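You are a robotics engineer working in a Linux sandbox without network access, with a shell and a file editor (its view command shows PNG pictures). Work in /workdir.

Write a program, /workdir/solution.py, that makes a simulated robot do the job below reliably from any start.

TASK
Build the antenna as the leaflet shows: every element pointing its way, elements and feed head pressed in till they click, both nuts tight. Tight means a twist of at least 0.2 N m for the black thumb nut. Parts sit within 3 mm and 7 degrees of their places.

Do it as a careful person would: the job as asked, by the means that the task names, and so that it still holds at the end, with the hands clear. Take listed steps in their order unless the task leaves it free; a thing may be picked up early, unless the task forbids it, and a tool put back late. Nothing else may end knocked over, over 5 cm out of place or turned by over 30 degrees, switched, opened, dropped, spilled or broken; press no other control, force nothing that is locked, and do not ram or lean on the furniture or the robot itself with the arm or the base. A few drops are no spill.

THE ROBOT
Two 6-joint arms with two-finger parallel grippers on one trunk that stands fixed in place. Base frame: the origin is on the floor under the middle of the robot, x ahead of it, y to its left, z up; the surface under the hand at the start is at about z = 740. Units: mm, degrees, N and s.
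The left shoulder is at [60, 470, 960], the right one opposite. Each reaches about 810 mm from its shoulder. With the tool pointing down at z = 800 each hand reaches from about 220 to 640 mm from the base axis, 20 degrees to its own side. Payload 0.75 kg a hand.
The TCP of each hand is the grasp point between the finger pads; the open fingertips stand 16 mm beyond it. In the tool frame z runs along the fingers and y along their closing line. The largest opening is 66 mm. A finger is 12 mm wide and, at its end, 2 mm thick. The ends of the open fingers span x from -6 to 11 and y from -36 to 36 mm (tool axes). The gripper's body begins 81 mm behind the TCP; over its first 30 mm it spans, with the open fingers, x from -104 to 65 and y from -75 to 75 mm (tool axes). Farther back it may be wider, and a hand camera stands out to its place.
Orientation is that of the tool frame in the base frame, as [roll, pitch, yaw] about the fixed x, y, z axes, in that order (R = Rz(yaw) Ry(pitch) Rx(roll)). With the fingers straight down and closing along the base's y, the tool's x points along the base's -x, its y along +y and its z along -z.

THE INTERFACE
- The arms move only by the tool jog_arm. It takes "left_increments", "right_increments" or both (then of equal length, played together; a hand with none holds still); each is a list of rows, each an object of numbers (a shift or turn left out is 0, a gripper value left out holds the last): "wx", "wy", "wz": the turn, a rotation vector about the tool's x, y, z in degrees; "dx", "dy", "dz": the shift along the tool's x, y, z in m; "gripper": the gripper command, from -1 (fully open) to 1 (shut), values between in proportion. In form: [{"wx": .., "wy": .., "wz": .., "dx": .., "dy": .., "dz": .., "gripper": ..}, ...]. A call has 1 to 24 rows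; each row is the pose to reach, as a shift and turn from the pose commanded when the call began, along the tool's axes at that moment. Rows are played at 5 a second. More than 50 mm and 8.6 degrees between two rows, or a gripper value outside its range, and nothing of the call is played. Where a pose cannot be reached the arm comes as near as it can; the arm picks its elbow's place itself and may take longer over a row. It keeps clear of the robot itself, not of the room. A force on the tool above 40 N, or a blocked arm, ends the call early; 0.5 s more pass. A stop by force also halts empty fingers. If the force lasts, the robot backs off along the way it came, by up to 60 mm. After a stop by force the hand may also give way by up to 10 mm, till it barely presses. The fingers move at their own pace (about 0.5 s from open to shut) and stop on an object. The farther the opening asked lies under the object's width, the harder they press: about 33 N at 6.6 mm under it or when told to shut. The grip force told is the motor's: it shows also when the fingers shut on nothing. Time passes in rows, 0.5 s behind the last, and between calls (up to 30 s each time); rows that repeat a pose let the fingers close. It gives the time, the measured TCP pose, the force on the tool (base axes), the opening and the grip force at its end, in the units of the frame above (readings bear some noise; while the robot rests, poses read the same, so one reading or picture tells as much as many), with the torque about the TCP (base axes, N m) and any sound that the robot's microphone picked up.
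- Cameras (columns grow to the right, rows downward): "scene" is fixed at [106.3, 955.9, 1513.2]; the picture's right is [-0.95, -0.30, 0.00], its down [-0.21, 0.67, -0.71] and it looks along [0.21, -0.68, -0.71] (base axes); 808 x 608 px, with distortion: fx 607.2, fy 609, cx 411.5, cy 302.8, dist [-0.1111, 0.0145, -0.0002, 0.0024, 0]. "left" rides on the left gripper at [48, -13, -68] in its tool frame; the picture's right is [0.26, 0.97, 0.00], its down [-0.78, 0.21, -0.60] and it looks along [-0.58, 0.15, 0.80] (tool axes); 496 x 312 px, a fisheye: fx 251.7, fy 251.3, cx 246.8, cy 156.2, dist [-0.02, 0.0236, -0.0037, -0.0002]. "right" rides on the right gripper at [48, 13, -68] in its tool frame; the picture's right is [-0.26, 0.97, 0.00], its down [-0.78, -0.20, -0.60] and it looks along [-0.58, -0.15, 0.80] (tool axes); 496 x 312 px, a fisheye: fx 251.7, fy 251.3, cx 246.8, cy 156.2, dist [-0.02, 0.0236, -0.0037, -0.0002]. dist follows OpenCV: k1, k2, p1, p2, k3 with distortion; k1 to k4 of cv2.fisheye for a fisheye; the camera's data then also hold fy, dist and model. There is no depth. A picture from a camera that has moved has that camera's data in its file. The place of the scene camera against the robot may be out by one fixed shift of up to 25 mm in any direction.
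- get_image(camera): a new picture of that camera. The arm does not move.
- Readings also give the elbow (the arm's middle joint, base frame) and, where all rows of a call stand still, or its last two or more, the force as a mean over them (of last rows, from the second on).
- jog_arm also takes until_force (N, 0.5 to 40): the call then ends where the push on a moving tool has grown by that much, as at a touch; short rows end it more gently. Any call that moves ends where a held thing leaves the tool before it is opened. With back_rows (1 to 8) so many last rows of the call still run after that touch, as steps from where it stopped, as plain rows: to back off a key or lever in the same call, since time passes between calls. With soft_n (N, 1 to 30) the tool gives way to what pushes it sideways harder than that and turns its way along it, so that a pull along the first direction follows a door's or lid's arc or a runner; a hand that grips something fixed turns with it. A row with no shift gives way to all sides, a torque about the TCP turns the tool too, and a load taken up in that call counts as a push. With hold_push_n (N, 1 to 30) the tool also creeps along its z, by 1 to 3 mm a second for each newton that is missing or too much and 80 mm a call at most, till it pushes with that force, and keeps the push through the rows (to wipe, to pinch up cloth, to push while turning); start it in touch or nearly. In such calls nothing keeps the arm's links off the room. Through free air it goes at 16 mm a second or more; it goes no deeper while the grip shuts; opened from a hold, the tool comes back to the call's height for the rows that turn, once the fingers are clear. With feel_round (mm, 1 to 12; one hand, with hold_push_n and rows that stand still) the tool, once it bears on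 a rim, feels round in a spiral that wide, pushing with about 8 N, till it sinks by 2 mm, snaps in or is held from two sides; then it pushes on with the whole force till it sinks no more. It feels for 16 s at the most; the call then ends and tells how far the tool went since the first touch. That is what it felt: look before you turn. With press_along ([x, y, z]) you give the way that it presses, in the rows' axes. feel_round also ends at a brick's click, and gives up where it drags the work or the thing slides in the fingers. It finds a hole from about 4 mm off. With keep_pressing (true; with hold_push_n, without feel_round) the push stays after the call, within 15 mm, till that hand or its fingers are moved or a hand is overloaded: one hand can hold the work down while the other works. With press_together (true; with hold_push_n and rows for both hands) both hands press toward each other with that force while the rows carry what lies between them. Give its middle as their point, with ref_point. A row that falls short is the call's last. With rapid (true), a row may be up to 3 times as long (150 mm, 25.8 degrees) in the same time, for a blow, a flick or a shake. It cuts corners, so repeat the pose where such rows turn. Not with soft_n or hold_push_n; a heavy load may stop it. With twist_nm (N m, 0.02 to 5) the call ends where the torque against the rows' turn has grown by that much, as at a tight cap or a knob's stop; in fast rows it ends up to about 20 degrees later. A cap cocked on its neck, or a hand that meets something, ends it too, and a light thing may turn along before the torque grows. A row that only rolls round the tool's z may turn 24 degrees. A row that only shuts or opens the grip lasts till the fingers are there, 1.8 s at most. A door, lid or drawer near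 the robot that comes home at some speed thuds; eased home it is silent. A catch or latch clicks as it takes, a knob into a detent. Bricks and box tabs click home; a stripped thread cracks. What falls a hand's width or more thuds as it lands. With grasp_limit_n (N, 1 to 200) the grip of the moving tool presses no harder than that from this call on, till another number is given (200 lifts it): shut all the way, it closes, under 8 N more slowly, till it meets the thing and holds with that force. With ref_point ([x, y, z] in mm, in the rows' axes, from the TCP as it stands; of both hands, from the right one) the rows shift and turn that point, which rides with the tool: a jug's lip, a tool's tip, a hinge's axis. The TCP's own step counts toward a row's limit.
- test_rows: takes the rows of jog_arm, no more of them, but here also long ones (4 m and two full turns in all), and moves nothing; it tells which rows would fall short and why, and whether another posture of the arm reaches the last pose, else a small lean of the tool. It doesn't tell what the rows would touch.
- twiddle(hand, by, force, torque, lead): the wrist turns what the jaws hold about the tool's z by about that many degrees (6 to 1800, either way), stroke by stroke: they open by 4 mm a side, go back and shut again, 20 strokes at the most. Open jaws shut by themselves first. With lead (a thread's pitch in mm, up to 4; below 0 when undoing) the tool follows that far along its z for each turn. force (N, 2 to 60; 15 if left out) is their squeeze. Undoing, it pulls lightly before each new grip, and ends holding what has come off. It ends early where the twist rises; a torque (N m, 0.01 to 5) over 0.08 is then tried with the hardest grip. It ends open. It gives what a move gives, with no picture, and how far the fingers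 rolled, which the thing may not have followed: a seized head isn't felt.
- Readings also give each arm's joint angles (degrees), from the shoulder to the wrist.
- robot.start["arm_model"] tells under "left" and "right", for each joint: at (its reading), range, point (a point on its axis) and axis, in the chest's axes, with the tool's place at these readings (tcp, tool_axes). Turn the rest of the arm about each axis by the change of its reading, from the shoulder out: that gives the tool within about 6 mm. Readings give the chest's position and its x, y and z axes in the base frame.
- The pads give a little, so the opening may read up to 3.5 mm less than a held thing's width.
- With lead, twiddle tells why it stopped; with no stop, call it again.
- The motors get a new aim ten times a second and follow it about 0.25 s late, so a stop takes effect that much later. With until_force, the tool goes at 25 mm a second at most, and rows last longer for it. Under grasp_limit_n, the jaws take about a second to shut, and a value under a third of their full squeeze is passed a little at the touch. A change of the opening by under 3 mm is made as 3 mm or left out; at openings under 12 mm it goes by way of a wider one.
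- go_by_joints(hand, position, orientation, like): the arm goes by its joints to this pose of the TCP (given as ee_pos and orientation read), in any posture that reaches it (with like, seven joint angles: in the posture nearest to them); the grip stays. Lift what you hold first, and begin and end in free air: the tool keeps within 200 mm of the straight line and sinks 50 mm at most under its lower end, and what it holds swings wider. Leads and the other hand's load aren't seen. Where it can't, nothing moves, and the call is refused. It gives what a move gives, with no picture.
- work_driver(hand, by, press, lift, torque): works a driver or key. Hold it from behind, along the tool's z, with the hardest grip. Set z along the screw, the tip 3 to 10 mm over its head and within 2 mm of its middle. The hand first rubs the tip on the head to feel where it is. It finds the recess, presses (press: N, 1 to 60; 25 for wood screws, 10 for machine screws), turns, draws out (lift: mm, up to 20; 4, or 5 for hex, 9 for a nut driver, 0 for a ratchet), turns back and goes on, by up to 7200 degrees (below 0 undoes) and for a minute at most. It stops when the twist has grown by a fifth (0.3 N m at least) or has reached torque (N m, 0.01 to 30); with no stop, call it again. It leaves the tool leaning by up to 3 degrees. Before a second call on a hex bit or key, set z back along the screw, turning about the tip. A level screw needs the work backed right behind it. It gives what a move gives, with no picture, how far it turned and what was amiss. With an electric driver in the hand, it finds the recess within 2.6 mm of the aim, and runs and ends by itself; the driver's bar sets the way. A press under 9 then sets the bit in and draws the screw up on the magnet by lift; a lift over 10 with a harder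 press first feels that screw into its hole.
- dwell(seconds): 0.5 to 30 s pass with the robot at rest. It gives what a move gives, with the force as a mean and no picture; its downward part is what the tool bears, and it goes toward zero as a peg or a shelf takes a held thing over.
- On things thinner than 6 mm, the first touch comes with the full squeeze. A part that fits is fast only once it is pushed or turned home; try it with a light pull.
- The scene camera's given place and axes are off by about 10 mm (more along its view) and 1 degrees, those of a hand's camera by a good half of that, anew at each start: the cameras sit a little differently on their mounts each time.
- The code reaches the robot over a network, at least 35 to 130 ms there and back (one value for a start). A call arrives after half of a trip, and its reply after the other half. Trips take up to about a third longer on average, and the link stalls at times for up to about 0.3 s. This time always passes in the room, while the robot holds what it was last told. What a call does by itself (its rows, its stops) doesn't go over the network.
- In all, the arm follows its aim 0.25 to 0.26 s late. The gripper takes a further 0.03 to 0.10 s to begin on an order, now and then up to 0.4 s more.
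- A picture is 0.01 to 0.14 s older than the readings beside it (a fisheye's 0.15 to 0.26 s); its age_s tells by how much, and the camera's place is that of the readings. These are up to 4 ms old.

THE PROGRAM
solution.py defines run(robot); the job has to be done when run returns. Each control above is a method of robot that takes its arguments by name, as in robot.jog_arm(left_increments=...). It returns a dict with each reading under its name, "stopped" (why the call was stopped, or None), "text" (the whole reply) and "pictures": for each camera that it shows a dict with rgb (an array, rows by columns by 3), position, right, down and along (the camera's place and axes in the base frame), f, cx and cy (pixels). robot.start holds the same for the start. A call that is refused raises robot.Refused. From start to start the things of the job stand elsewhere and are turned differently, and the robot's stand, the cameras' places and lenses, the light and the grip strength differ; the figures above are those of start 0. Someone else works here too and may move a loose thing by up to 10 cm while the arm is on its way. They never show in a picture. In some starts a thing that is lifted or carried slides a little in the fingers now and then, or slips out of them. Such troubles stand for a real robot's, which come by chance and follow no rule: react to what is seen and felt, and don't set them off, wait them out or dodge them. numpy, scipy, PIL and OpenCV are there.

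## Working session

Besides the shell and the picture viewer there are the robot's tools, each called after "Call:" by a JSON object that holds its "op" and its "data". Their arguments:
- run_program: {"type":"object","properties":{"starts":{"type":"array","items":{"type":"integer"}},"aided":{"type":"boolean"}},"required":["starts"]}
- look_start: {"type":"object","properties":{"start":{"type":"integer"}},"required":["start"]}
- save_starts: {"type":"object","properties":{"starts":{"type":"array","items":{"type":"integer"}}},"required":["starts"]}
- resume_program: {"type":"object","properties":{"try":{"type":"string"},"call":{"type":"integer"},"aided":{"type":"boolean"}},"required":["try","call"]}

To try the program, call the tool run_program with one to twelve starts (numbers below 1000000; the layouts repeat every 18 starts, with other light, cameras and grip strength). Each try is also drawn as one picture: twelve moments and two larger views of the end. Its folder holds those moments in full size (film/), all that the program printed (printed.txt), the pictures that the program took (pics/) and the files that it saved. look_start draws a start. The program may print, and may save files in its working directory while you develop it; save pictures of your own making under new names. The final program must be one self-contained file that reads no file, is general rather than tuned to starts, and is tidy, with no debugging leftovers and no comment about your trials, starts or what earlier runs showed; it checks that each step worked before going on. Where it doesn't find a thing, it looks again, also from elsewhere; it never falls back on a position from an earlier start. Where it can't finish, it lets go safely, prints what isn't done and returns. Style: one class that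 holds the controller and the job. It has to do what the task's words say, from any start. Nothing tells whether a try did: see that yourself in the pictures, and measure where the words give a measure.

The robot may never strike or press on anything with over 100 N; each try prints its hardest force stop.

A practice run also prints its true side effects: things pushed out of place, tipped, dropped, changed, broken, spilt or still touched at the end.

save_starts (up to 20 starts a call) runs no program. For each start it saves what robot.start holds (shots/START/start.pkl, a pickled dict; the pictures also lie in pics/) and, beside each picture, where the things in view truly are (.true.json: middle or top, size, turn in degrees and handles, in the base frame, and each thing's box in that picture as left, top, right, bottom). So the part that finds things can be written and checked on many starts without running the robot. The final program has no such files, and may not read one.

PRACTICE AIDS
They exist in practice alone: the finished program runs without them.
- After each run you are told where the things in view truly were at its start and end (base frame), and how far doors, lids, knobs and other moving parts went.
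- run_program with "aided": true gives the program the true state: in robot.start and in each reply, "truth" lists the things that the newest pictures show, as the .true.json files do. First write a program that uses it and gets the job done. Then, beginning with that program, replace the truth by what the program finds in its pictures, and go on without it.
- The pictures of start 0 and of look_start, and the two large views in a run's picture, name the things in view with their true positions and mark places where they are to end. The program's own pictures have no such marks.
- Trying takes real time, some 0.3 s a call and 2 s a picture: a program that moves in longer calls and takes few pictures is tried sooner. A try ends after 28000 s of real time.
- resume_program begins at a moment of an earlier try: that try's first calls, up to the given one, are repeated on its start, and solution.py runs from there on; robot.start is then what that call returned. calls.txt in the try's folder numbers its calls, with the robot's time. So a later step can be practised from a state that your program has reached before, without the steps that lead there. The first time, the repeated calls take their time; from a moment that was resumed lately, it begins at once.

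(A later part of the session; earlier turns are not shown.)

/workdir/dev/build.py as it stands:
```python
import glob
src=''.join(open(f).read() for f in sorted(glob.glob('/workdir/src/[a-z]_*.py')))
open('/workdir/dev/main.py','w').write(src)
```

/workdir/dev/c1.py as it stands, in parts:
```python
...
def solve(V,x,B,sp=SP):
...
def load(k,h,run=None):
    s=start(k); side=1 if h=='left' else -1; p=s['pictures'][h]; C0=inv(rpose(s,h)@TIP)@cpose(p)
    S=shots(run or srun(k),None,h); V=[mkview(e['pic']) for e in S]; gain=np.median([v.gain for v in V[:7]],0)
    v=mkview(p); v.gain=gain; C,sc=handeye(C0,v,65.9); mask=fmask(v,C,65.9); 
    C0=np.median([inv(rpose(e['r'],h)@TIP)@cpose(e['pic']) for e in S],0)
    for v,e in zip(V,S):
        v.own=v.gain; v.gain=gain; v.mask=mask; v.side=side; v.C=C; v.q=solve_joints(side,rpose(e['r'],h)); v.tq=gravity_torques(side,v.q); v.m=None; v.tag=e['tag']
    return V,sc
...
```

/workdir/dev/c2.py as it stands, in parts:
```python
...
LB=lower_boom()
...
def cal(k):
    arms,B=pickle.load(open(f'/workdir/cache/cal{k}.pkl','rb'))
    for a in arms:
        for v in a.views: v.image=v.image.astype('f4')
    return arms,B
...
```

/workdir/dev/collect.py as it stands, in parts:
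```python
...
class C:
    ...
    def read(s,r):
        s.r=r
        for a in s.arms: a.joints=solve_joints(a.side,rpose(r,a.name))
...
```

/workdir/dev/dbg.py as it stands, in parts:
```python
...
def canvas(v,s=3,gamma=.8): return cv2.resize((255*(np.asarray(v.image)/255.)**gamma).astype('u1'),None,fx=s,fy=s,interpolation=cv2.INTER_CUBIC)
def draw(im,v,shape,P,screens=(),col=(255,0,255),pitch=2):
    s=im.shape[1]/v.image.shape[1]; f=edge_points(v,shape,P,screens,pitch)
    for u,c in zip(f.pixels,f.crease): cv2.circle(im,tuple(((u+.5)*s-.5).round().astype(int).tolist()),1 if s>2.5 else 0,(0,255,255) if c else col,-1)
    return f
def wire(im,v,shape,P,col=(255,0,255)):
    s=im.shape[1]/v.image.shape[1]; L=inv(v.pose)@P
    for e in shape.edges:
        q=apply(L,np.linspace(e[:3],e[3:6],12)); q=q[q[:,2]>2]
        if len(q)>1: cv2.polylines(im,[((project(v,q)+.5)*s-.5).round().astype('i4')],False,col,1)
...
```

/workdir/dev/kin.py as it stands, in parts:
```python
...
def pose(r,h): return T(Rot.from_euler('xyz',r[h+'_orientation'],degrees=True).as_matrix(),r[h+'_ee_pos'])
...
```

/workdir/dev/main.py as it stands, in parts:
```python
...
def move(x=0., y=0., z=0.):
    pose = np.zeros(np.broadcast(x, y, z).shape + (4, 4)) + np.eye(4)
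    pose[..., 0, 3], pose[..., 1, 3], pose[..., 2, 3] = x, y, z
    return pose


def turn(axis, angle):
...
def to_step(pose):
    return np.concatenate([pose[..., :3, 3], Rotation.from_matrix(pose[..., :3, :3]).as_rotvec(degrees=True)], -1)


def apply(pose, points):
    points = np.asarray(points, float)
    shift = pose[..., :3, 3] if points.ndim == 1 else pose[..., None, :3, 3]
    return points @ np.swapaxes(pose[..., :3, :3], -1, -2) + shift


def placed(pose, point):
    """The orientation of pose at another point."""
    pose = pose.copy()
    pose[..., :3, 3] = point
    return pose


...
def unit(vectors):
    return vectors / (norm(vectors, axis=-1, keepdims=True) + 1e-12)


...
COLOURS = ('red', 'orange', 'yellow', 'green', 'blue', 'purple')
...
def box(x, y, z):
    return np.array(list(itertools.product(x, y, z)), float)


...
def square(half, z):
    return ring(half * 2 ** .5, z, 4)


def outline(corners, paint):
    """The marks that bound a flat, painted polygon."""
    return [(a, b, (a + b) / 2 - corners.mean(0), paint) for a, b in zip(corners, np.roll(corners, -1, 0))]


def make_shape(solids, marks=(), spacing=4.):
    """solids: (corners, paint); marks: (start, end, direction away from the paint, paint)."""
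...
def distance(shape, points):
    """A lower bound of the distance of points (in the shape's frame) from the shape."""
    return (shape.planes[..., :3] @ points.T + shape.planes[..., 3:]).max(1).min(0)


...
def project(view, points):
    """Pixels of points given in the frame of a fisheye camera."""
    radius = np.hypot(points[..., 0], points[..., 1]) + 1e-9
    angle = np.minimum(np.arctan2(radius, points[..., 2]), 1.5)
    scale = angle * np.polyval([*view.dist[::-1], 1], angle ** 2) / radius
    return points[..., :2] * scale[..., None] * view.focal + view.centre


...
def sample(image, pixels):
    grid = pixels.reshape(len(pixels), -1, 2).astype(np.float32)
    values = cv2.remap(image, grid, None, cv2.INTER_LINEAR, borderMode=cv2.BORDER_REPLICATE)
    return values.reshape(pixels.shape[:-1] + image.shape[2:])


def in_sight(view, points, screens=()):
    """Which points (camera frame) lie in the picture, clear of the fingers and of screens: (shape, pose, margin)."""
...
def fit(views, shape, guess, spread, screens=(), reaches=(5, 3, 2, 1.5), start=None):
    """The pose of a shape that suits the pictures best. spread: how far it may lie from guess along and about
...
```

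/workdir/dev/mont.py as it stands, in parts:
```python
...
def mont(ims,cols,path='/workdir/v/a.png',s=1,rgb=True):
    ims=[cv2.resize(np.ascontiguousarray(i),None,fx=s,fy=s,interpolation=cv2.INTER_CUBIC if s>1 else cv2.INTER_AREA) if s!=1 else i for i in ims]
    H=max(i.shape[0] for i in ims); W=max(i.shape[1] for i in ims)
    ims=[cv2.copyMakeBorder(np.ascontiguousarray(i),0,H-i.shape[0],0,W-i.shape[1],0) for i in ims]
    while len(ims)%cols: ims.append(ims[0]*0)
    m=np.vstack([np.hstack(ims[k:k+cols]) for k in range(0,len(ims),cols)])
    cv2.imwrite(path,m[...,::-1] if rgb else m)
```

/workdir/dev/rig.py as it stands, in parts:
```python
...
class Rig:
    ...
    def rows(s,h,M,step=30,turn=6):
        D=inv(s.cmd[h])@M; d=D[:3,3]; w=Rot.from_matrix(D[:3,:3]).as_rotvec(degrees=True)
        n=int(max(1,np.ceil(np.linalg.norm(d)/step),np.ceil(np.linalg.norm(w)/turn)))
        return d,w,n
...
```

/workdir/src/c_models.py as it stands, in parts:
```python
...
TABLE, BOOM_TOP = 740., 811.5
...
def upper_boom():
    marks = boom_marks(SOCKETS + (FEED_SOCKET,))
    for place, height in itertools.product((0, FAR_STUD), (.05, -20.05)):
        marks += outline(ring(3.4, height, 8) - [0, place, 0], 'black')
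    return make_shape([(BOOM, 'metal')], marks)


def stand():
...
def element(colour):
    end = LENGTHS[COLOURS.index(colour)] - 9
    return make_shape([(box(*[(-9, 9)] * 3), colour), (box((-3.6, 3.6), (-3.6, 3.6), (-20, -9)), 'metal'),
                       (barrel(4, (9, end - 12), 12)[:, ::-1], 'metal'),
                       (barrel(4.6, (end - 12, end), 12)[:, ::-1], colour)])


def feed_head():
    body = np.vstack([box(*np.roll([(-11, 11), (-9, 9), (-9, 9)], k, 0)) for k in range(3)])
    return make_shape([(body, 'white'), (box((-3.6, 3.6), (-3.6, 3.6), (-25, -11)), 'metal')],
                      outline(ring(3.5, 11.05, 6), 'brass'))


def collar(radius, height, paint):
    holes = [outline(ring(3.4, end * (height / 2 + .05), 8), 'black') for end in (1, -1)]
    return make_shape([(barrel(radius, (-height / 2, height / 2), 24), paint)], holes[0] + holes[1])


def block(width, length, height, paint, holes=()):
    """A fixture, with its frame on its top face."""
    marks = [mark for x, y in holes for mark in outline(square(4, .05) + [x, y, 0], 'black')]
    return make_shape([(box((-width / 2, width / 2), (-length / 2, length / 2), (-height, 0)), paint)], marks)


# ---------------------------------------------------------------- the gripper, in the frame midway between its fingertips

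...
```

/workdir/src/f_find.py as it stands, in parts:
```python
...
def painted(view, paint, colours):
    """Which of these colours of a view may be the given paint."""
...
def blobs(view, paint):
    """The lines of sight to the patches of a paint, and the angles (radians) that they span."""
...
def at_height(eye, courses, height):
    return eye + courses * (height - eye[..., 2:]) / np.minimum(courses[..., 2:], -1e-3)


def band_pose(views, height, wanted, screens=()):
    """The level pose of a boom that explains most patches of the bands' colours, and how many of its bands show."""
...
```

View /workdir/v/a.png

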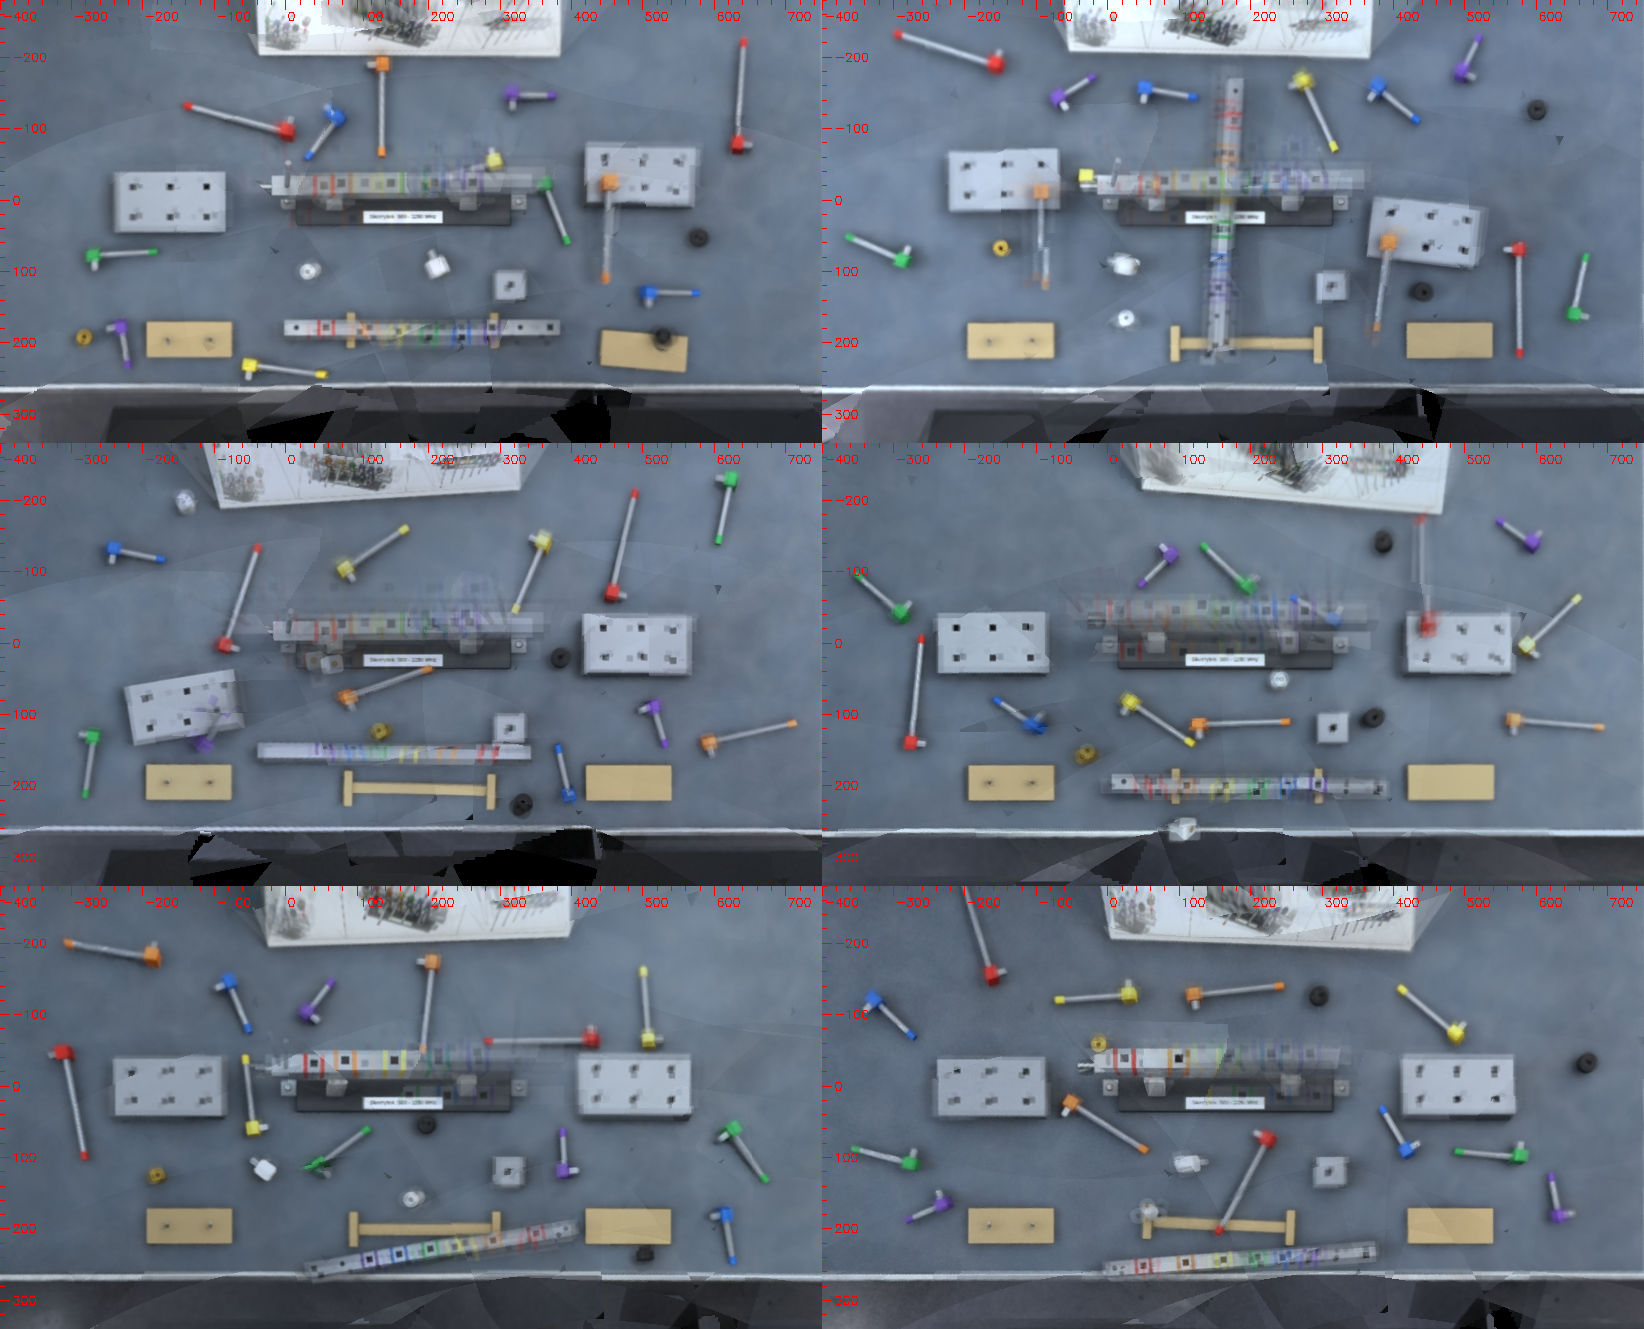

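```bash
cd /workdir; export OMP_NUM_THREADS=1 OPENBLAS_NUM_THREADS=1
python3 - <<'E'
p='/workdir/src/c_models.py'; s=open(p).read()
i=s.index('def block('); j=s.index('# ---------------------------------------------------------------- the gripper')
s=s[:i]+'''def slab(width, length, height, along=0.):
    return box((-width / 2, width / 2), (along - length / 2, along + length / 2), (-height, 0))


def fixtures():
    """The other things on the bench: shape (with its frame on its top face), height and number."""
    def holes(places):
        return [mark for x, y in places for mark in outline(square(4, .05) + [x, y, 0], 'black')]
    rack = make_shape([(slab(80, 150, 20), 'white')], holes(itertools.product((-20, 20), (-50, 0, 50))))
    holder = make_shape([(slab(40, 40, 18), 'white')], holes([(0, 0)]))
    tray = make_shape([(slab(48, 120, 8), 'wood')])
    rest = make_shape([(slab(12, 188, 8), 'wood'), (slab(48, 12, 8, 100), 'wood'), (slab(48, 12, 8, -100), 'wood')])
    return dict(rack=(rack, 20, 2), holder=(holder, 18, 1), tray=(tray, 8, 2), rest=(rest, 8, 1))


def leaflet():
    """The leaning board, with its frame in the middle of its lower edge."""
    return make_shape([(apply(turn('y', 35), box((0, 3), (-210, 210), (0, 300))), 'white')], spacing=8)


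'''+s[j:]
open(p,'w').write(s)
E
cat >> src/f_find.py <<'E'

def plan_view(views, area, height, screens):
    """The directions of the edges in a map of the bench at one height, with cells of 2 mm."""
    cells = np.stack(np.meshgrid(np.arange(*area[0], 2.), np.arange(*area[1], 2.), height, indexing='ij'), -1)[:, :, 0]
    total, weights = 0, 1e-30
    for view in views:
        ahead = apply(inv(view.pose), cells.reshape(-1, 3))
        weight = in_sight(view, ahead, screens) * (100 * (view.pose[2, 3] - height) / (ahead ** 2).sum(1)) ** 6
        weight = weight.reshape(cells.shape[:2] + (1,))
        total = total + weight * view.gain * sample(view.image, project(view, ahead.reshape(cells.shape)))
        weights = weights + weight
    return Record(cells=cells, slopes=np.gradient(cv2.GaussianBlur(total / weights, (0, 0), .8), axis=(0, 1)))


def outline_poses(plan, shape, yaws, count):
    """The level poses at which the edges of a shape at its height zero suit a map best."""
    edges = shape.edges[(abs(shape.edges[:, [2, 5]]).max(1) < .1) & (shape.edges[:, 19] >= 0)]
    points = np.vstack([np.linspace(edge[[0, 1, 2, 12, 13, 14]], edge[[3, 4, 5, 12, 13, 14]],
                                    2 + int(norm(edge[:3] - edge[3:6]) / 2)) for edge in edges])
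    slopes = [slope @ -edges[0, 15:18] for slope in plan.slopes]
    slopes = (slopes / (np.hypot(*slopes) + .04)).astype(np.float32)
    size, scores = int(shape.radius / 2) + 2, []
    for yaw in yaws:
        cells = tuple((apply(turn('z', yaw), points[:, :3])[:, :2] / 2).round().astype(int).T + size)
        kernels = np.zeros((2, 2 * size + 1, 2 * size + 1), np.float32)
        for kernel, normals in zip(kernels, unit(apply(turn('z', yaw), points[:, 3:])[:, :2]).T):
            np.add.at(kernel, cells, normals / len(points))
        scores.append(sum(cv2.filter2D(slope, -1, kernel, borderType=cv2.BORDER_CONSTANT)
                          for slope, kernel in zip(slopes, kernels)))
    turns, scores, poses = np.argmax(scores, 0), np.max(scores, 0), []
    for _ in range(count):
        cell = np.unravel_index(scores.argmax(), scores.shape)
        poses.append(move(*plan.cells[cell]) @ turn('z', yaws[turns[cell]]))
        scores[norm(plan.cells - plan.cells[cell], axis=-1) < 20] = -1
    return poses


def meeting_points(views, paint, sizes, wanted):
    """Where lines of sight to patches of a paint meet; with a single view, where they reach the bench."""
    found = [(view.pose[:3, 3], course, span, index) for index, view in enumerate(views)
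             for course, span in zip(*blobs(view, paint))]
    if not found:
        return []
    eyes, courses, spans, owners = map(np.array, zip(*found))
    heights = TABLE + np.r_[9, 6:62:3]
    points = np.stack([at_height(eyes, courses, height) for height in heights], 1)
    size = spans[:, None] * norm(points - eyes[:, None], axis=-1)
    ray, level = np.nonzero((size > sizes[0]) & (size < sizes[1]) & wanted(points))
    points, used = points[ray, level], np.unique(ray)
    if not len(used):
        return []
    agree = np.exp(-(norm(np.cross(points[:, None] - eyes[used], courses[used]), axis=-1) / 5) ** 2)
    result = []
    while len(result) < 12:
        support = sum(agree[:, owners[used] == owner].max(1) for owner in set(owners[used]))
        best = (support * np.where(level == 0, 1, .85)).argmax()
        if support[best] < min(1.4, .9 * len(views)):
            break
        result.append(points[best])
        taken = agree[best] > .1
        agree[:, taken] = 0
        agree[np.isin(ray, used[taken])] = 0
    return result


def nearest_views(views, point, screens, count):
    seeing = [view for view in views if in_sight(view, apply(inv(view.pose), [point]), screens)[0]]
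    return sorted(seeing, key=lambda view: norm(view.pose[:3, 3] - point))[:count]


def paint_share(views, points, paint, screens):
    """For each point, the share of the views seeing it that show the paint there."""
    hits, seen = .1, .25
    for view in views:
        ahead = apply(inv(view.pose), points.reshape(-1, 3))
        visible = in_sight(view, ahead, screens)
        hits = hits + (visible & painted(view, paint, sample(view.image, project(view, ahead))))
        seen = seen + visible
    return (hits / seen).reshape(points.shape[:-1])


def rod_poses(views, thing, hub, screens):
    """Poses of an element with its hub at a point, one for each way that its peg may point."""
    end = thing.shape.corners[:, 0].max()
    poses = (move(*hub) @ turn('z', np.arange(0, 360, 2.))[:, None] @ turn('y', np.arange(-12, 33, 3.))).reshape(-1, 4, 4)
    poses = poses[apply(poses, [end, 0, 0])[:, 2] > TABLE - 2]
    rod = paint_share(views, apply(poses, np.linspace([18, 0, 0], [end - 17, 0, 0], 4)), 'metal', screens)
    cap = paint_share(views, apply(poses, [end - 6, 0, 0]), thing.paint, screens)
    return poses[(rod.mean(1) + cap).argmax()] @ turn('x', np.arange(0, 360, 45.))


def merit(result):
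    """Counts the edges that a fit explains against those that it leaves unexplained."""
    return (result.good - .45).sum()


def best_fit(views, shape, guesses, spread, screens):
    """The best fit from any of the guesses that keeps above the bench, or None."""
    def above(pose, slack):
        return apply(pose, shape.corners)[:, 2].min() > TABLE - slack
    tries = [fit(views, shape, guess, spread, screens, (4, 2)) for guess in guesses if above(guess, 8)]
    tries = [fit(views, shape, result.pose, spread, screens, (3, 2, 1.5)) for result in sorted(tries, key=merit)[-4:]]
    return max((result for result in tries if result.count > 8 and above(result.pose, 4)), key=merit, default=None)


def find_part(views, thing, point, screens):
    """The best fit of a small part around a point, or None."""
    views = nearest_views(views, point, screens, 4)
    if not views:
        return None
    if thing.kind == 'element':
        guesses = rod_poses(views, thing, point, screens)
    else:
        square_sided = thing.kind == 'feed head'
        upright = turn('z', np.arange(0, 90 if square_sided else 1, 18.))
        lying = turn('z', np.arange(0, 360 if square_sided else 180, 20.)) @ turn('x', 90)
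        guesses = move(*point) @ np.concatenate([upright, lying] + [upright @ turn('x', 180)] * square_sided)
    return best_fit(views, thing.shape, guesses, [5, 5, 5, 8, 8, 8], screens)

E
python3 dev/build.py
cat > dev/s1.py <<'E'
from c2 import *
import json,glob
def things():
    T=[Record(kind='element',paint=c,shape=element(c),n=2) for c in COLOURS]
    return T+[Record(kind='feed head',paint='white',shape=feed_head(),n=1),Record(kind='spacer',paint='white',shape=collar(10,20,'white'),n=1),Record(kind='spacer',paint='brass',shape=collar(10,20,'brass'),n=1),Record(kind='nut',paint='black',shape=collar(13,17,'black'),n=2)]
TH=things(); UB=upper_boom(); ST=stand(); FX=fixtures(); LF=leaflet()
def survey(k):
    arms,B=cal(k); V=arms[0].views+arms[1].views; scr=[(LB,B,1.),(ST,B,0.)]; out=[]; t0=time.time()
    area=((B[0,3]-300,B[0,3]+290),(B[1,3]-730,B[1,3]+400)); plans={h:plan_view(V,area,TABLE+h,scr[:1]) for h in(0,8,19)}
    P=[p for p in outline_poses(plans[0],LF,np.arange(-15,15,1.),8) if p[0,3]>B[0,3]+100][0]
    r=fit(nearest_views(V,apply(P,[20,0,30]),[],6),LF,P,[8,8,.1,.1,10,2],scr,(8,5,3,2)); out.append(('leaflet',LF,r)); leaf=r.pose
    for name,(sh,h,n) in FX.items():
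        rs=[fit(nearest_views(V,p[:3,3],scr,5),sh,placed(p,[*p[:2,3],TABLE+h]),[4,4,1,.3,.3,3],scr) for p in outline_poses(plans[8 if h<10 else 19],sh,np.arange(-45,45,2.),n+3)]
        rs.sort(key=merit,reverse=True); out+=[(name,sh,r) for r in rs[:n]]
    t1=time.time()
    P,n=band_pose(V,TABLE+25,lambda P:P[:,0,0]>-2,scr)
    G=P@move(z=-10)@turn('y',np.arange(0,360,90.))@move(z=10); Vs=nearest_views(V,apply(P,[0,-174,0]),[],6)
    r=best_fit(Vs,UB,G,[6,6,6,3,8,3],scr); out.append(('upper',UB,r)); scr.append((UB,r.pose,1.))
    def wanted(p):
        q=p.reshape(-1,3); ok=(q[:,0]>area[0][0])&(q[:,1]>area[1][0])&(q[:,1]<area[1][1])&((apply(inv(leaf),q)[:,0]<0)|(abs(apply(inv(leaf),q)[:,1])>230))&(q[:,0]<area[0][1]+30)
        for _,sh,r in out[1:8]+[(0,ST,Record(pose=B))]:
            if ok.any(): ok[ok]=distance(sh,apply(inv(r.pose),q[ok]))>3
        return ok.reshape(p.shape[:-1])
    for th in TH:
        rs=[]
        for p in meeting_points(V,th.paint,(13,42),wanted):
            r=find_part(V,th,p,scr)
            if r is not None and r.score>.3 and all(norm(r.pose[:3,3]-q.pose[:3,3])>10 for q in rs): rs.append(r)
        rs.sort(key=lambda r:-r.score); out+=[(th.paint+' '+th.kind,th.shape,r) for r in rs[:th.n]]
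        th.note=f"{th.paint[:2]}{th.kind[0]} "+'/'.join('%d'%(100*r.score) for r in rs[:th.n+1])
    print(k,'%.0f+%.0fs'%(t1-t0,time.time()-t1),*['%s %d'%(n[:2],100*r.score) for n,_,r in out[:8]],'|',*[th.note for th in TH],flush=True)
    for n,_,r in out: r.matches=None
    pickle.dump([(n,r) for n,_,r in out],open(f'/workdir/cache/found{k}.pkl','wb'))
if __name__=='__main__':
    for k in map(int,sys.argv[1:]): survey(k)
E
cd dev; (python3 s1.py 0 1 2 3 4 5 6 7 8 > /tmp/a.txt 2>&1 &  python3 s1.py 9 10 11 12 13 14 15 16 17 > /tmp/b.txt 2>&1; wait); cat /tmp/a.txt /tmp/b.txt | tail -40
```

```text
Traceback (most recent call last):
  File "/workdir/dev/s1.py", line 35, in <module>
    for k in map(int,sys.argv[1:]): survey(k)
                                    ~~~~~~^^^
  File "/workdir/dev/s1.py", line 10, in survey
    P=[p for p in outline_poses(plans[0],LF,np.arange(-15,15,1.),8) if p[0,3]>B[0,3]+100][0]
      ~~~~~~~~~~~~~~~~~~~~~~~~~~~~~~~~~~~~~~~~~~~~~~~~~~~~~~~~~~~~~~~~~~~~~~~~~~~~~~~~~~~^^^
IndexError: list index out of range
9 6+7s le 32 ra 76 ra 58 ho 62 tr 80 tr 62 re 13 up 64 | ree 72/58 ore 67/61 yee 64/62 gre 60/57 ble 70/65 pue 66/58 whf 45/42 whs 54/51 brs 81/45 bln 70/58/33
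Traceback (most recent call last):
  File "/workdir/dev/s1.py", line 35, in <module>
    for k in map(int,sys.argv[1:]): survey(k)
                                    ~~~~~~^^^
  File "/workdir/dev/s1.py", line 10, in survey
    P=[p for p in outline_poses(plans[0],LF,np.arange(-15,15,1.),8) if p[0,3]>B[0,3]+100][0]
      ~~~~~~~~~~~~~~~~~~~~~~~~~~~~~~~~~~~~~~~~~~~~~~~~~~~~~~~~~~~~~~~~~~~~~~~~~~~~~~~~~~~^^^
IndexError: list index out of range
```

```bash
cd /workdir/dev; export OMP_NUM_THREADS=1 OPENBLAS_NUM_THREADS=1
python3 - <<'E'
p='s1.py'; s=open(p).read()
s=s.replace("for h in(0,8,19)}","for h in(8,19)}").replace("P=[p for p in outline_poses(plans[0],LF,np.arange(-15,15,1.),8) if p[0,3]>B[0,3]+100][0]","P=outline_poses(plan_view(V,((B[0,3]+100,B[0,3]+300),area[1]),TABLE,scr[:1]),LF,np.arange(-15,15,.5),1)[0]")
open(p,'w').write(s)
E
(python3 s1.py 0 1 2 3 4 5 6 7 8 > /tmp/a.txt 2>&1 &  python3 s1.py 9 10 11 12 13 14 15 16 17 > /tmp/b.txt 2>&1; wait); cat /tmp/a.txt /tmp/b.txt | tail -40
cat > s2.py <<'E'
from s1 import *
SH={t.paint+' '+t.kind:t.shape for t in TH}; SH.update({n:v[0] for n,v in FX.items()},leaflet=LF,upper=UB)
def found(k): return pickle.load(open(f'/workdir/cache/found{k}.pkl','rb'))
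if __name__=='__main__':
    k=int(sys.argv[1]); arms,B=cal(k); V=arms[0].views+arms[1].views; ims=[]
    for i in map(int,sys.argv[2:]):
        v=V[i]; im=canvas(v,2)
        for n,r in found(k): wire(im,v,SH[n],r.pose) if n in FX or n=='leaflet' else draw(im,v,SH[n],r.pose)
        wire(im,v,ST,B); ims.append(im[:480])
    mont(ims,2,s=.85)
E
python3 s2.py 0 0 6 4 21
```

```text
0 6+7s le 57 ra 79 ra 49 ho 55 tr 76 tr 67 re 40 up 65 | ree 72/66 ore 64/55 yee 79/63/41 gre 65/65 ble 62/60 pue 66/60 whf 67/35 whs 86/74 brs 78/52 bln 69/62
1 7+10s le 34 ra 68 ra 68 ho 60 tr 78 tr 61 re 44 up 73 | ree 70/66 ore 64/62 yee 61/61 gre 63/61 ble 64/63/36 pue 64/61 whf 58/49 whs 78/57 brs 82/49 bln 77/65/31
2 6+9s le 59 ra 56 ra 59 ho 54 tr 66 tr 69 re 51 up 76 | ree 69/63 ore 78/64 yee 69/59 gre 69/59 ble 63/55 pue 65/63 whf 66/42 whs 74/57 brs 74/43 bln 74/69/32
3 7+8s le 46 ra 65 ra 56 ho 60 tr 77 tr 69 re 72 up 75 | ree 70/64 ore 72/60/50 yee 66/61/31 gre 70/63 ble 70/63 pue 73/67/39 whf 73/36 whs 83/78 brs 87/46 bln 79/74/38
4 7+7s le 35 ra 68 ra 53 ho 58 tr 74 tr 65 re 22 up 67 | ree 67/67 ore 65/52 yee 71/30 gre 62/60 ble 72/68/38 pue 66/60 whf 34 whs 82/48 brs 68/50 bln 73/70
5 7+7s le 57 ra 77 ra 49 ho 53 tr 74 tr 65 re 29 up 73 | ree 65/60 ore 70/61/30 yee 67/65/36 gre 64/58 ble 65/63 pue 63/59 whf 73/41 whs 89/50 brs 81/47 bln 67/63/30
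6 6+8s le 55 ra 69 ra 72 ho 60 tr 75 tr 76 re 31 up 80 | ree 78/62 ore 72/61 yee 72/40/34 gre 73/60 ble 72/62 pue 65/59 whf 70/69 whs 84/59 brs 84/57 bln 71/68/44
7 6+8s le 33 ra 72 ra 55 ho 78 tr 68 tr 64 re 30 up 67 | ree 65/65 ore 63/55/32 yee 65/64/32 gre 66/54/39 ble 69/57/33 pue 70 whf 66/44 whs 56/49 brs 75/48 bln 61/60
8 6+8s le 37 ra 59 ra 47 ho 68 tr 80 tr 73 re 27 up 80 | ree 63/60 ore 64/62 yee 67 gre 65/62 ble 70/64 pue 65/62 whf 65/43 whs 94/90 brs 89/48 bln 70/60/33
9 6+8s le 32 ra 76 ra 58 ho 62 tr 80 tr 62 re 13 up 64 | ree 72/58 ore 67/61 yee 64/62 gre 60/57 ble 70/65 pue 66/58 whf 45/42 whs 54/51 brs 81/45 bln 70/58/33
10 6+9s le 48 ra 60 ra 65 ho 57 tr 79 tr 68 re 54 up 73 | ree 51 ore 73/70 yee 61/59 gre 64/54/37 ble 63/62 pue 67/58 whf 72/37 whs 92/78 brs 83/55 bln 60/52/39
11 6+10s le 62 ra 67 ra 62 ho 77 tr 82 tr 54 re 36 up 77 | ree 67/63/50 ore 75/59 yee 66/65/36 gre 75/65/39 ble 69/60/35 pue 71/71 whf 75/47 whs 87/54 brs 83/50 bln 70/65/30
12 6+8s le 49 ra 63 ra 47 ho 62 tr 82 tr 60 re 33 up 76 | ree 67/65 ore 72/60/35 yee 66/53 gre 62/61/38 ble 66/62 pue 66/57 whf 69/34 whs 68/54 brs 82/45 bln 67/64/37
13 6+8s le 56 ra 69 ra 58 ho 65 tr 79 tr 65 re 23 up 70 | ree 61/53 ore 74/64 yee 75/66 gre 67/52 ble 66/62/31 pue 61/58 whf 63/38 whs 69/58 brs 83/47 bln 71/69
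14 6+8s le 46 ra 72 ra 66 ho 59 tr 82 tr 60 re 33 up 72 | ree 70/67 ore 65/60 yee 79/61 gre 68/52/35 ble 62/57 pue 61/54 whf 61/37 whs 83/48 brs 80/53 bln 69/65
15 7+9s le 32 ra 68 ra 65 ho 74 tr 79 tr 57 re 40 up 65 | ree 72/62 ore 71/54 yee 74/69/47 gre 69/67/34 ble 67/59 pue 61/61 whf 67/35 whs 84/54 brs 89/48 bln 75/68
16 7+9s le 39 ra 68 ra 62 ho 66 tr 87 tr 78 re 58 up 79 | ree 75/64/37 ore 75/66 yee 67/56/44 gre 72/60 ble 68/64/32 pue 71/69 whf 54/47 whs 69/59 brs 92/55 bln 67/63/38
17 7+9s le 49 ra 58 ra 64 ho 59 tr 83 tr 74 re 61 up 70 | ree 62/61 ore 76/75 yee 76/66 gre 65/61/40 ble 68/60/35 pue 65/51 whf 60/47 whs 80/67 brs 88/48 bln 72/59
```

View /workdir/v/a.png

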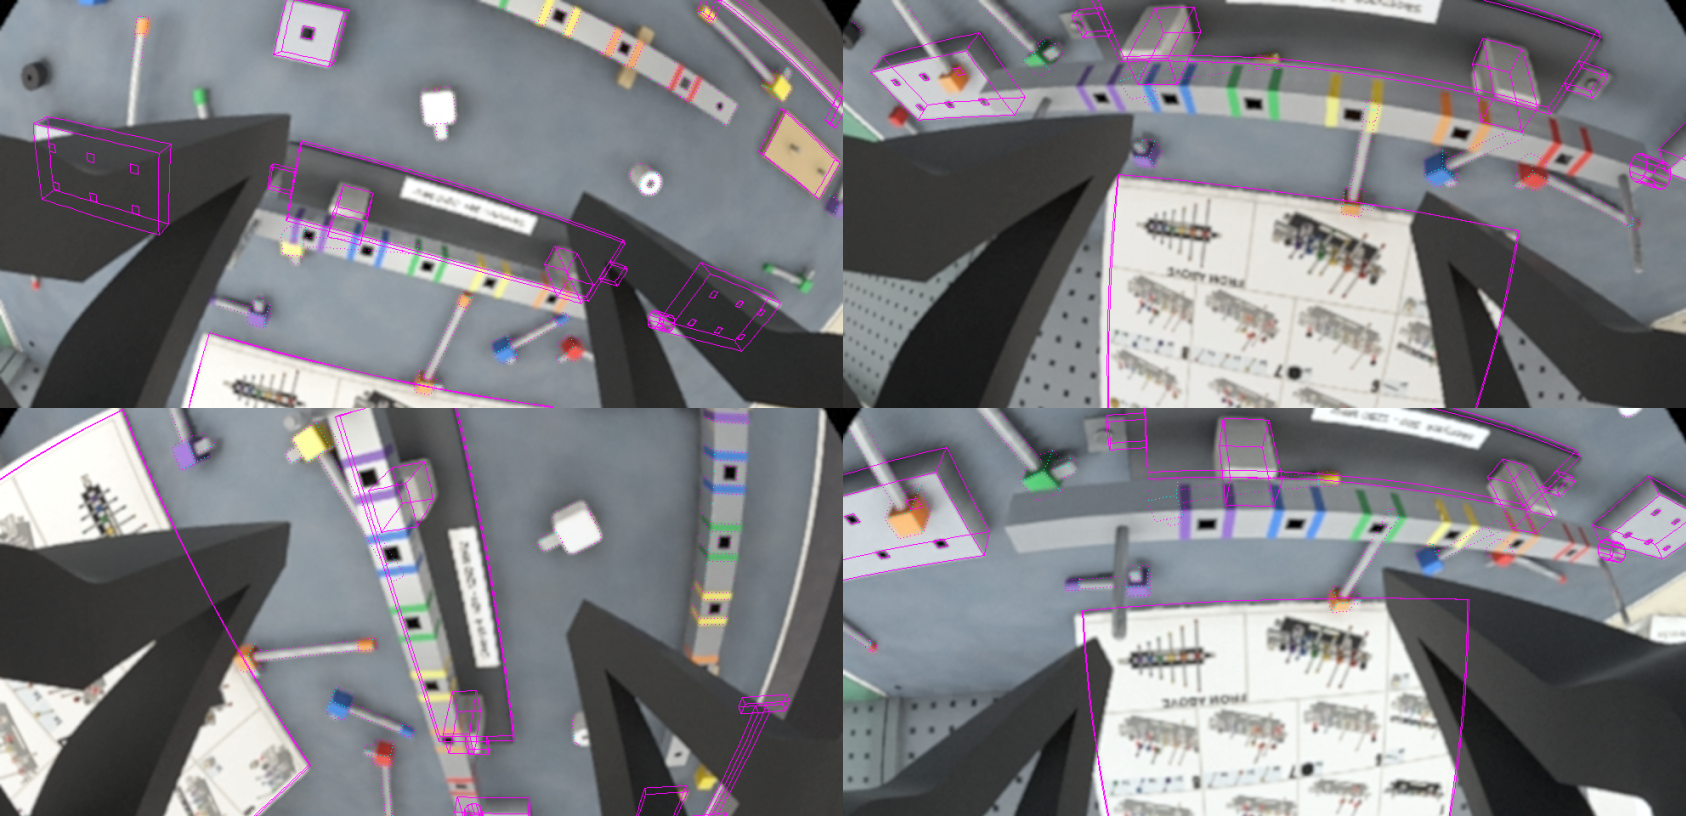

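```bash
cd /workdir/dev; export OMP_NUM_THREADS=1 OPENBLAS_NUM_THREADS=1
cat > s3.py <<'E'
from s2 import *
from collections import defaultdict
H=defaultdict(lambda:0); zs=defaultdict(list)
def solid_boxes(sh):
    out=[]
    for i in range(len(sh.planes)):
        e=sh.edges[sh.edges[:,19]==i]; p=np.vstack([e[:,:3],e[:,3:6]]); out.append((p.min(0),p.max(0)))
    return out
for k in range(18):
    arms,B=cal(k); V=arms[0].views+arms[1].views; F=found(k); scr=[(LB,B,1.),(ST,B,0.)]
    for n,r in F+[('stand',Record(pose=B,score=1))]:
        if r.score<(.58 if n not in('leaflet',) else .3) or n=='brass spacer' and r.score<.7: continue
        sh=ST if n=='stand' else SH[n]; vs=[v for v in nearest_views(V,apply(r.pose,sh.middle),[],5)]
        q=fit(vs,sh,r.pose,[.01]*6 if n=='stand' else [4,4,4,3,3,3],scr[:1],(3,2,2))
        if not q.count: continue
        bx=solid_boxes(sh); rows=[]
        for v,f in q.matches:
            g=f.slope@v.pose[:3,:3].T@q.pose[:3,:3]; J=np.zeros((len(g),6*len(bx)))
            for i,(lo,hi) in enumerate(bx):
                m=f.solid==i; u=(f.points[m]-lo)/(hi-lo); J[m,6*i:6*i+6]=np.stack([g[m]*(1-u),g[m]*u],-1).reshape(-1,6)
            w=f.strength/(1+(f.offset/1.5)**2)*(~f.crease|(n=='stand'))
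            rows.append(np.c_[g,np.radians(np.cross(f.points,g)),J,f.offset]*w[:,None])
        A=np.vstack(rows); M=A.T@A; M[:6,:6]+=np.eye(6)*(1e6 if n=='stand' else 1e-2)
        H[n]=H[n]+M[6:,6:]-M[6:,:6]@np.linalg.solve(M[:6,:6],M[:6,6:]); zs[n].append(q.pose[2,3]-TABLE)
        if n=='leaflet': print((to_step(q.pose)[4]).round(1),end=' ')
print()
for n,M in H.items():
    sh=ST if n=='stand' else SH[n]; x=np.linalg.solve(M[:-1,:-1]+np.eye(len(M)-1)*3,M[:-1,-1]).reshape(-1,3,2)
    print(n,len(zs[n]),'z %.1f'%np.median(zs[n]),*[str((np.c_[lo,hi]+d).round(1).ravel().tolist()).replace(' ','') for (lo,hi),d in zip(solid_boxes(sh),x)])
for k in range(18):
    tr=json.load(open(f'/workdir/shots/{k}/pics/000_scene.true.json'))['things']; F=found(k); E=[]
    for t in tr:
        c=t['name'].split()[0]; cand=[apply(r.pose,SH[n].middle) for n,r in F if n.startswith(c)]
        d=min((p-t['centre'] for p in cand),key=norm); E.append(d)
        if norm(d)>9: print('   miss',k,t['name'],t['centre'],t['tilt'],d.round())
    E=np.array(E); E=E[norm(E,axis=1)<9]; print(k,E.mean(0).round(1),E.std(0).round(1))
E
python3 s3.py
```

```text
-5.3 -4.1 -5.6 -5.8 -1.5 -5.9 -5.7 -0.5 0.1 2.0 3.0 -5.8 -7.6 -6.1 -5.8 0.0 3.0 0.6 
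leaflet 18 z 4.7 [-0.4,174.9,-210.1,210.1,-2.0,246.0]
rack 28 z 23.4 [-39.5,39.9,-74.8,75.1,-19.9,0.1]
tray 34 z 9.5 [-24.5,24.5,-59.9,59.9,-6.2,-1.7]
upper 18 z 29.1 [-9.8,9.9,-363.7,15.9,-19.8,0.5]
red element 33 z 11.1 [-8.6,8.6,-8.4,8.6,-8.3,8.2] [-3.5,3.7,-3.5,3.7,-20.1,-8.7] [9.0,137.9,-3.5,3.5,-3.3,3.3] [138.4,149.5,-4.5,4.1,-4.4,4.3]
orange element 32 z 10.9 [-8.8,8.7,-8.6,8.9,-8.0,7.9] [-3.6,3.6,-3.7,3.7,-20.0,-8.7] [9.1,112.8,-3.7,3.5,-3.3,3.3] [113.3,124.8,-4.5,4.4,-4.5,4.4]
yellow element 31 z 10.2 [-8.8,8.7,-8.6,8.5,-8.2,8.1] [-3.6,3.5,-3.7,3.8,-20.0,-8.8] [9.0,92.0,-3.3,3.5,-3.5,3.4] [92.4,103.8,-4.3,4.2,-4.5,4.5]
green element 31 z 10.4 [-8.7,8.5,-8.3,8.4,-8.1,8.0] [-3.6,3.4,-3.7,3.8,-20.0,-8.9] [9.2,75.0,-3.3,3.3,-3.4,3.4] [75.4,86.7,-4.2,4.0,-4.2,4.2]
blue element 33 z 10.4 [-8.7,8.6,-8.4,8.5,-8.4,8.1] [-3.6,3.6,-3.6,3.8,-20.0,-8.8] [9.0,60.0,-3.4,3.1,-3.4,3.5] [60.5,71.7,-4.3,4.2,-4.3,4.4]
purple element 32 z 10.7 [-8.7,8.6,-8.3,8.7,-7.9,7.8] [-3.5,3.5,-3.7,3.7,-20.0,-8.9] [9.3,47.9,-3.5,3.2,-3.3,3.4] [48.4,59.7,-4.1,4.0,-4.3,4.4]
white feed head 15 z 12.9 [-10.8,10.6,-10.6,10.6,-12.0,10.6] [-3.6,3.5,-3.5,3.8,-25.2,-11.8]
white spacer 16 z 14.1 [-10.0,9.9,-10.2,10.2,-9.7,10.0]
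brass spacer 17 z 11.6 [-9.5,9.6,-9.7,9.8,-9.6,10.4]
black nut 35 z 9.7 [-12.6,12.5,-12.5,12.6,-9.0,8.8]
stand 18 z 71.5 [-35.4,36.2,-304.1,-15.1,-68.2,-65.8] [-7.6,7.8,16.0,35.2,-17.8,-2.4] [-10.1,10.4,-79.9,-55.8,-65.5,-20.0] [-10.0,9.9,-264.2,-240.4,-65.8,-20.0] [-10.7,10.2,-15.3,4.3,-69.9,-65.4] [-10.4,10.4,-324.1,-304.1,-70.8,-65.8]
holder 14 z 18.8 [-20.0,19.8,-19.9,19.9,-16.6,0.2]
rest 3 z 8.5 [-7.0,7.0,-93.8,93.8,-6.6,-2.6] [-24.0,24.2,94.6,105.6,-7.4,-0.0] [-24.0,23.9,-105.6,-94.6,-7.5,0.2]
0 [ 0.6 -0.6  1.3] [0.7 0.8 1. ]
   miss 1 orange antenna element [545.0, 524.0, 747.0] 90 [-8.  4.  1.]
   miss 1 yellow antenna element [410.0, 787.0, 747.0] 90 [-8.  3. -1.]
   miss 1 yellow antenna element [611.0, -137.0, 747.0] 90 [ 3. 15.  3.]
   miss 1 blue antenna element [705.0, 652.0, 747.0] 90 [-7.  6. -0.]
   miss 1 purple antenna element [604.0, 679.0, 748.0] 90 [-8.  4. -0.]
   miss 1 white spacer [570.0, 342.0, 750.0] 0 [-47. -79.   4.]
1 [-4.8  4.6  1.5] [1.6 0.9 1.3]
   miss 2 white spacer [283.0, 338.0, 750.0] 0 [79.  3.  2.]
2 [ 0.4 -2.3  0.9] [1.8 1.1 1.7]
   miss 3 white spacer [643.0, 504.0, 750.0] 0 [-223. -194.   18.]
3 [3.  1.6 1.1] [1.  0.8 0.6]
   miss 4 upper boom [249.0, 164.0, 758.0] 0 [-10.   2.   0.]
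   miss 4 red antenna element [432.0, 412.0, 747.0] 90 [-11.   2.   2.]
   miss 4 orange antenna element [653.0, 560.0, 747.0] 90 [-10.   3.   1.]
   miss 4 orange antenna element [569.0, -106.0, 747.0] 90 [-14.   7.   3.]
   miss 4 yellow antenna element [589.0, 279.0, 747.0] 90 [-10.   4.   1.]
   miss 4 yellow antenna element [513.0, -175.0, 761.0] 3 [-43. -42.   1.]
   miss 4 green antenna element [551.0, 510.0, 747.0] 90 [-9.  3.  0.]
   miss 4 green antenna element [577.0, 80.0, 747.0] 90 [-10.   3.   1.]
   miss 4 blue antenna element [334.0, 548.0, 747.0] 90 [-10.   1.   1.]
   miss 4 blue antenna element [393.0, -5.0, 747.0] 90 [-9.  3.  1.]
   miss 4 purple antenna element [413.0, 659.0, 748.0] 90 [-11.   1.  -1.]
   miss 4 purple antenna element [327.0, -178.0, 748.0] 90 [-9.  2. -0.]
   miss 4 brass spacer [200.0, 458.0, 750.0] 90 [-11.   1.   1.]
   miss 4 white spacer [351.0, 219.0, 750.0] 0 [-10.   2.   2.]
4 [-8.1  1.1  1.9] [0.3 0.3 0.7]
5 [-4.1 -1.3  2.1] [1.4 0.8 1.2]
6 [-0.9  2.5  1.4] [1.3 1.6 0.5]
   miss 7 red antenna element [536.0, 475.0, 760.0] 4 [-3.  2.  9.]
   miss 7 yellow antenna element [513.0, 425.0, 761.0] 3 [-3.  3.  9.]
   miss 7 purple antenna element [576.0, -141.0, 748.0] 90 [-216.  692.    2.]
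   miss 7 white spacer [327.0, 414.0, 758.0] 0 [ -36. -347.   -3.]
7 [-3.1 -3.   0.6] [1.5 1.1 1.3]
   miss 8 red antenna element [431.0, 576.0, 747.0] 90 [ 9. -1.  2.]
   miss 8 yellow antenna element [521.0, -310.0, 747.0] 90 [-129.  552.    3.]
   miss 8 green antenna element [570.0, 626.0, 747.0] 90 [ 8. -3.  4.]
   miss 8 white spacer [446.0, 75.0, 750.0] 0 [-140.   48.   11.]
8 [ 5.4 -2.9  1.4] [1.3 1.2 0.9]
   miss 9 white spacer [361.0, 332.0, 750.0] 0 [-92. -32.  21.]
9 [5.3 0.8 0.8] [1.  0.7 1. ]
   miss 10 red antenna element [475.0, 816.0, 747.0] 90 [ 101. -662.    4.]
   miss 10 yellow antenna element [610.0, 4.0, 747.0] 90 [11. 10.  3.]
   miss 10 green antenna element [408.0, 432.0, 747.0] 90 [10. -0.  2.]
   miss 10 blue antenna element [610.0, 587.0, 747.0] 90 [10. -2. -0.]
   miss 10 purple antenna element [617.0, 464.0, 748.0] 90 [10. -1.  1.]
   miss 10 white spacer [344.0, 332.0, 750.0] 0 [ -40. -193.   14.]
10 [ 7.7 -2.   2.3] [0.9 0.8 1.3]
   miss 11 black thumb nut [551.0, -331.0, 748.0] 0 [-5. -7.  3.]
11 [ 1.2 -4.1  1.6] [3.5 2.2 1.7]
   miss 12 upper boom [252.0, 279.0, 758.0] 0 [10. -1.  1.]
   miss 12 red antenna element [558.0, 624.0, 747.0] 90 [10. -2.  4.]
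   miss 12 red antenna element [427.0, 275.0, 750.0] 4 [11. -2.  2.]
   miss 12 orange antenna element [455.0, 791.0, 747.0] 90 [11. -2.  2.]
   miss 12 yellow antenna element [407.0, 521.0, 747.0] 90 [11. -4.  4.]
   miss 12 yellow antenna element [407.0, 178.0, 752.0] 90 [11. -1.  0.]
   miss 12 green antenna element [541.0, 366.0, 747.0] 90 [11. -2.  2.]
   miss 12 blue antenna element [546.0, 469.0, 747.0] 90 [11. -2.  3.]
   miss 12 blue antenna element [577.0, 178.0, 747.0] 90 [11. -3.  2.]
   miss 12 purple antenna element [334.0, 630.0, 748.0] 90 [13. -1.  1.]
   miss 12 brass spacer [288.0, 713.0, 750.0] 0 [12. -1.  2.]
   miss 12 white spacer [211.0, 415.0, 750.0] 0 [53. 18. 12.]
   miss 12 black thumb nut [656.0, -87.0, 748.0] 0 [ 8. -5.  3.]
12 [ 6.8 -2.6  1.8] [1.1 0.4 0.3]
   miss 13 red antenna element [544.0, 471.0, 747.0] 90 [ 7. -3.  5.]
   miss 13 orange antenna element [624.0, -89.0, 747.0] 90 [ 7. -5.  4.]
   miss 13 yellow antenna element [414.0, 420.0, 747.0] 90 [ 8. -4.  2.]
   miss 13 white spacer [244.0, 356.0, 750.0] 0 [ 84. 143.  12.]
13 [ 7.  -3.1  2. ] [0.6 0.8 1.2]
14 [-2.9 -1.9  1.5] [0.8 0.8 1.2]
15 [ 2.7 -0.4  1.7] [1.1 0.8 1.1]
   miss 16 white spacer [324.0, 403.0, 758.0] 0 [-71. -74.  -2.]
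16 [0.3 0.6 1.4] [0.9 0.8 1.4]
   miss 17 white spacer [301.0, 555.0, 750.0] 0 [ 204. -127.   42.]
17 [ 0.3 -3.   1.2] [1.2 1.2 1.1]
```

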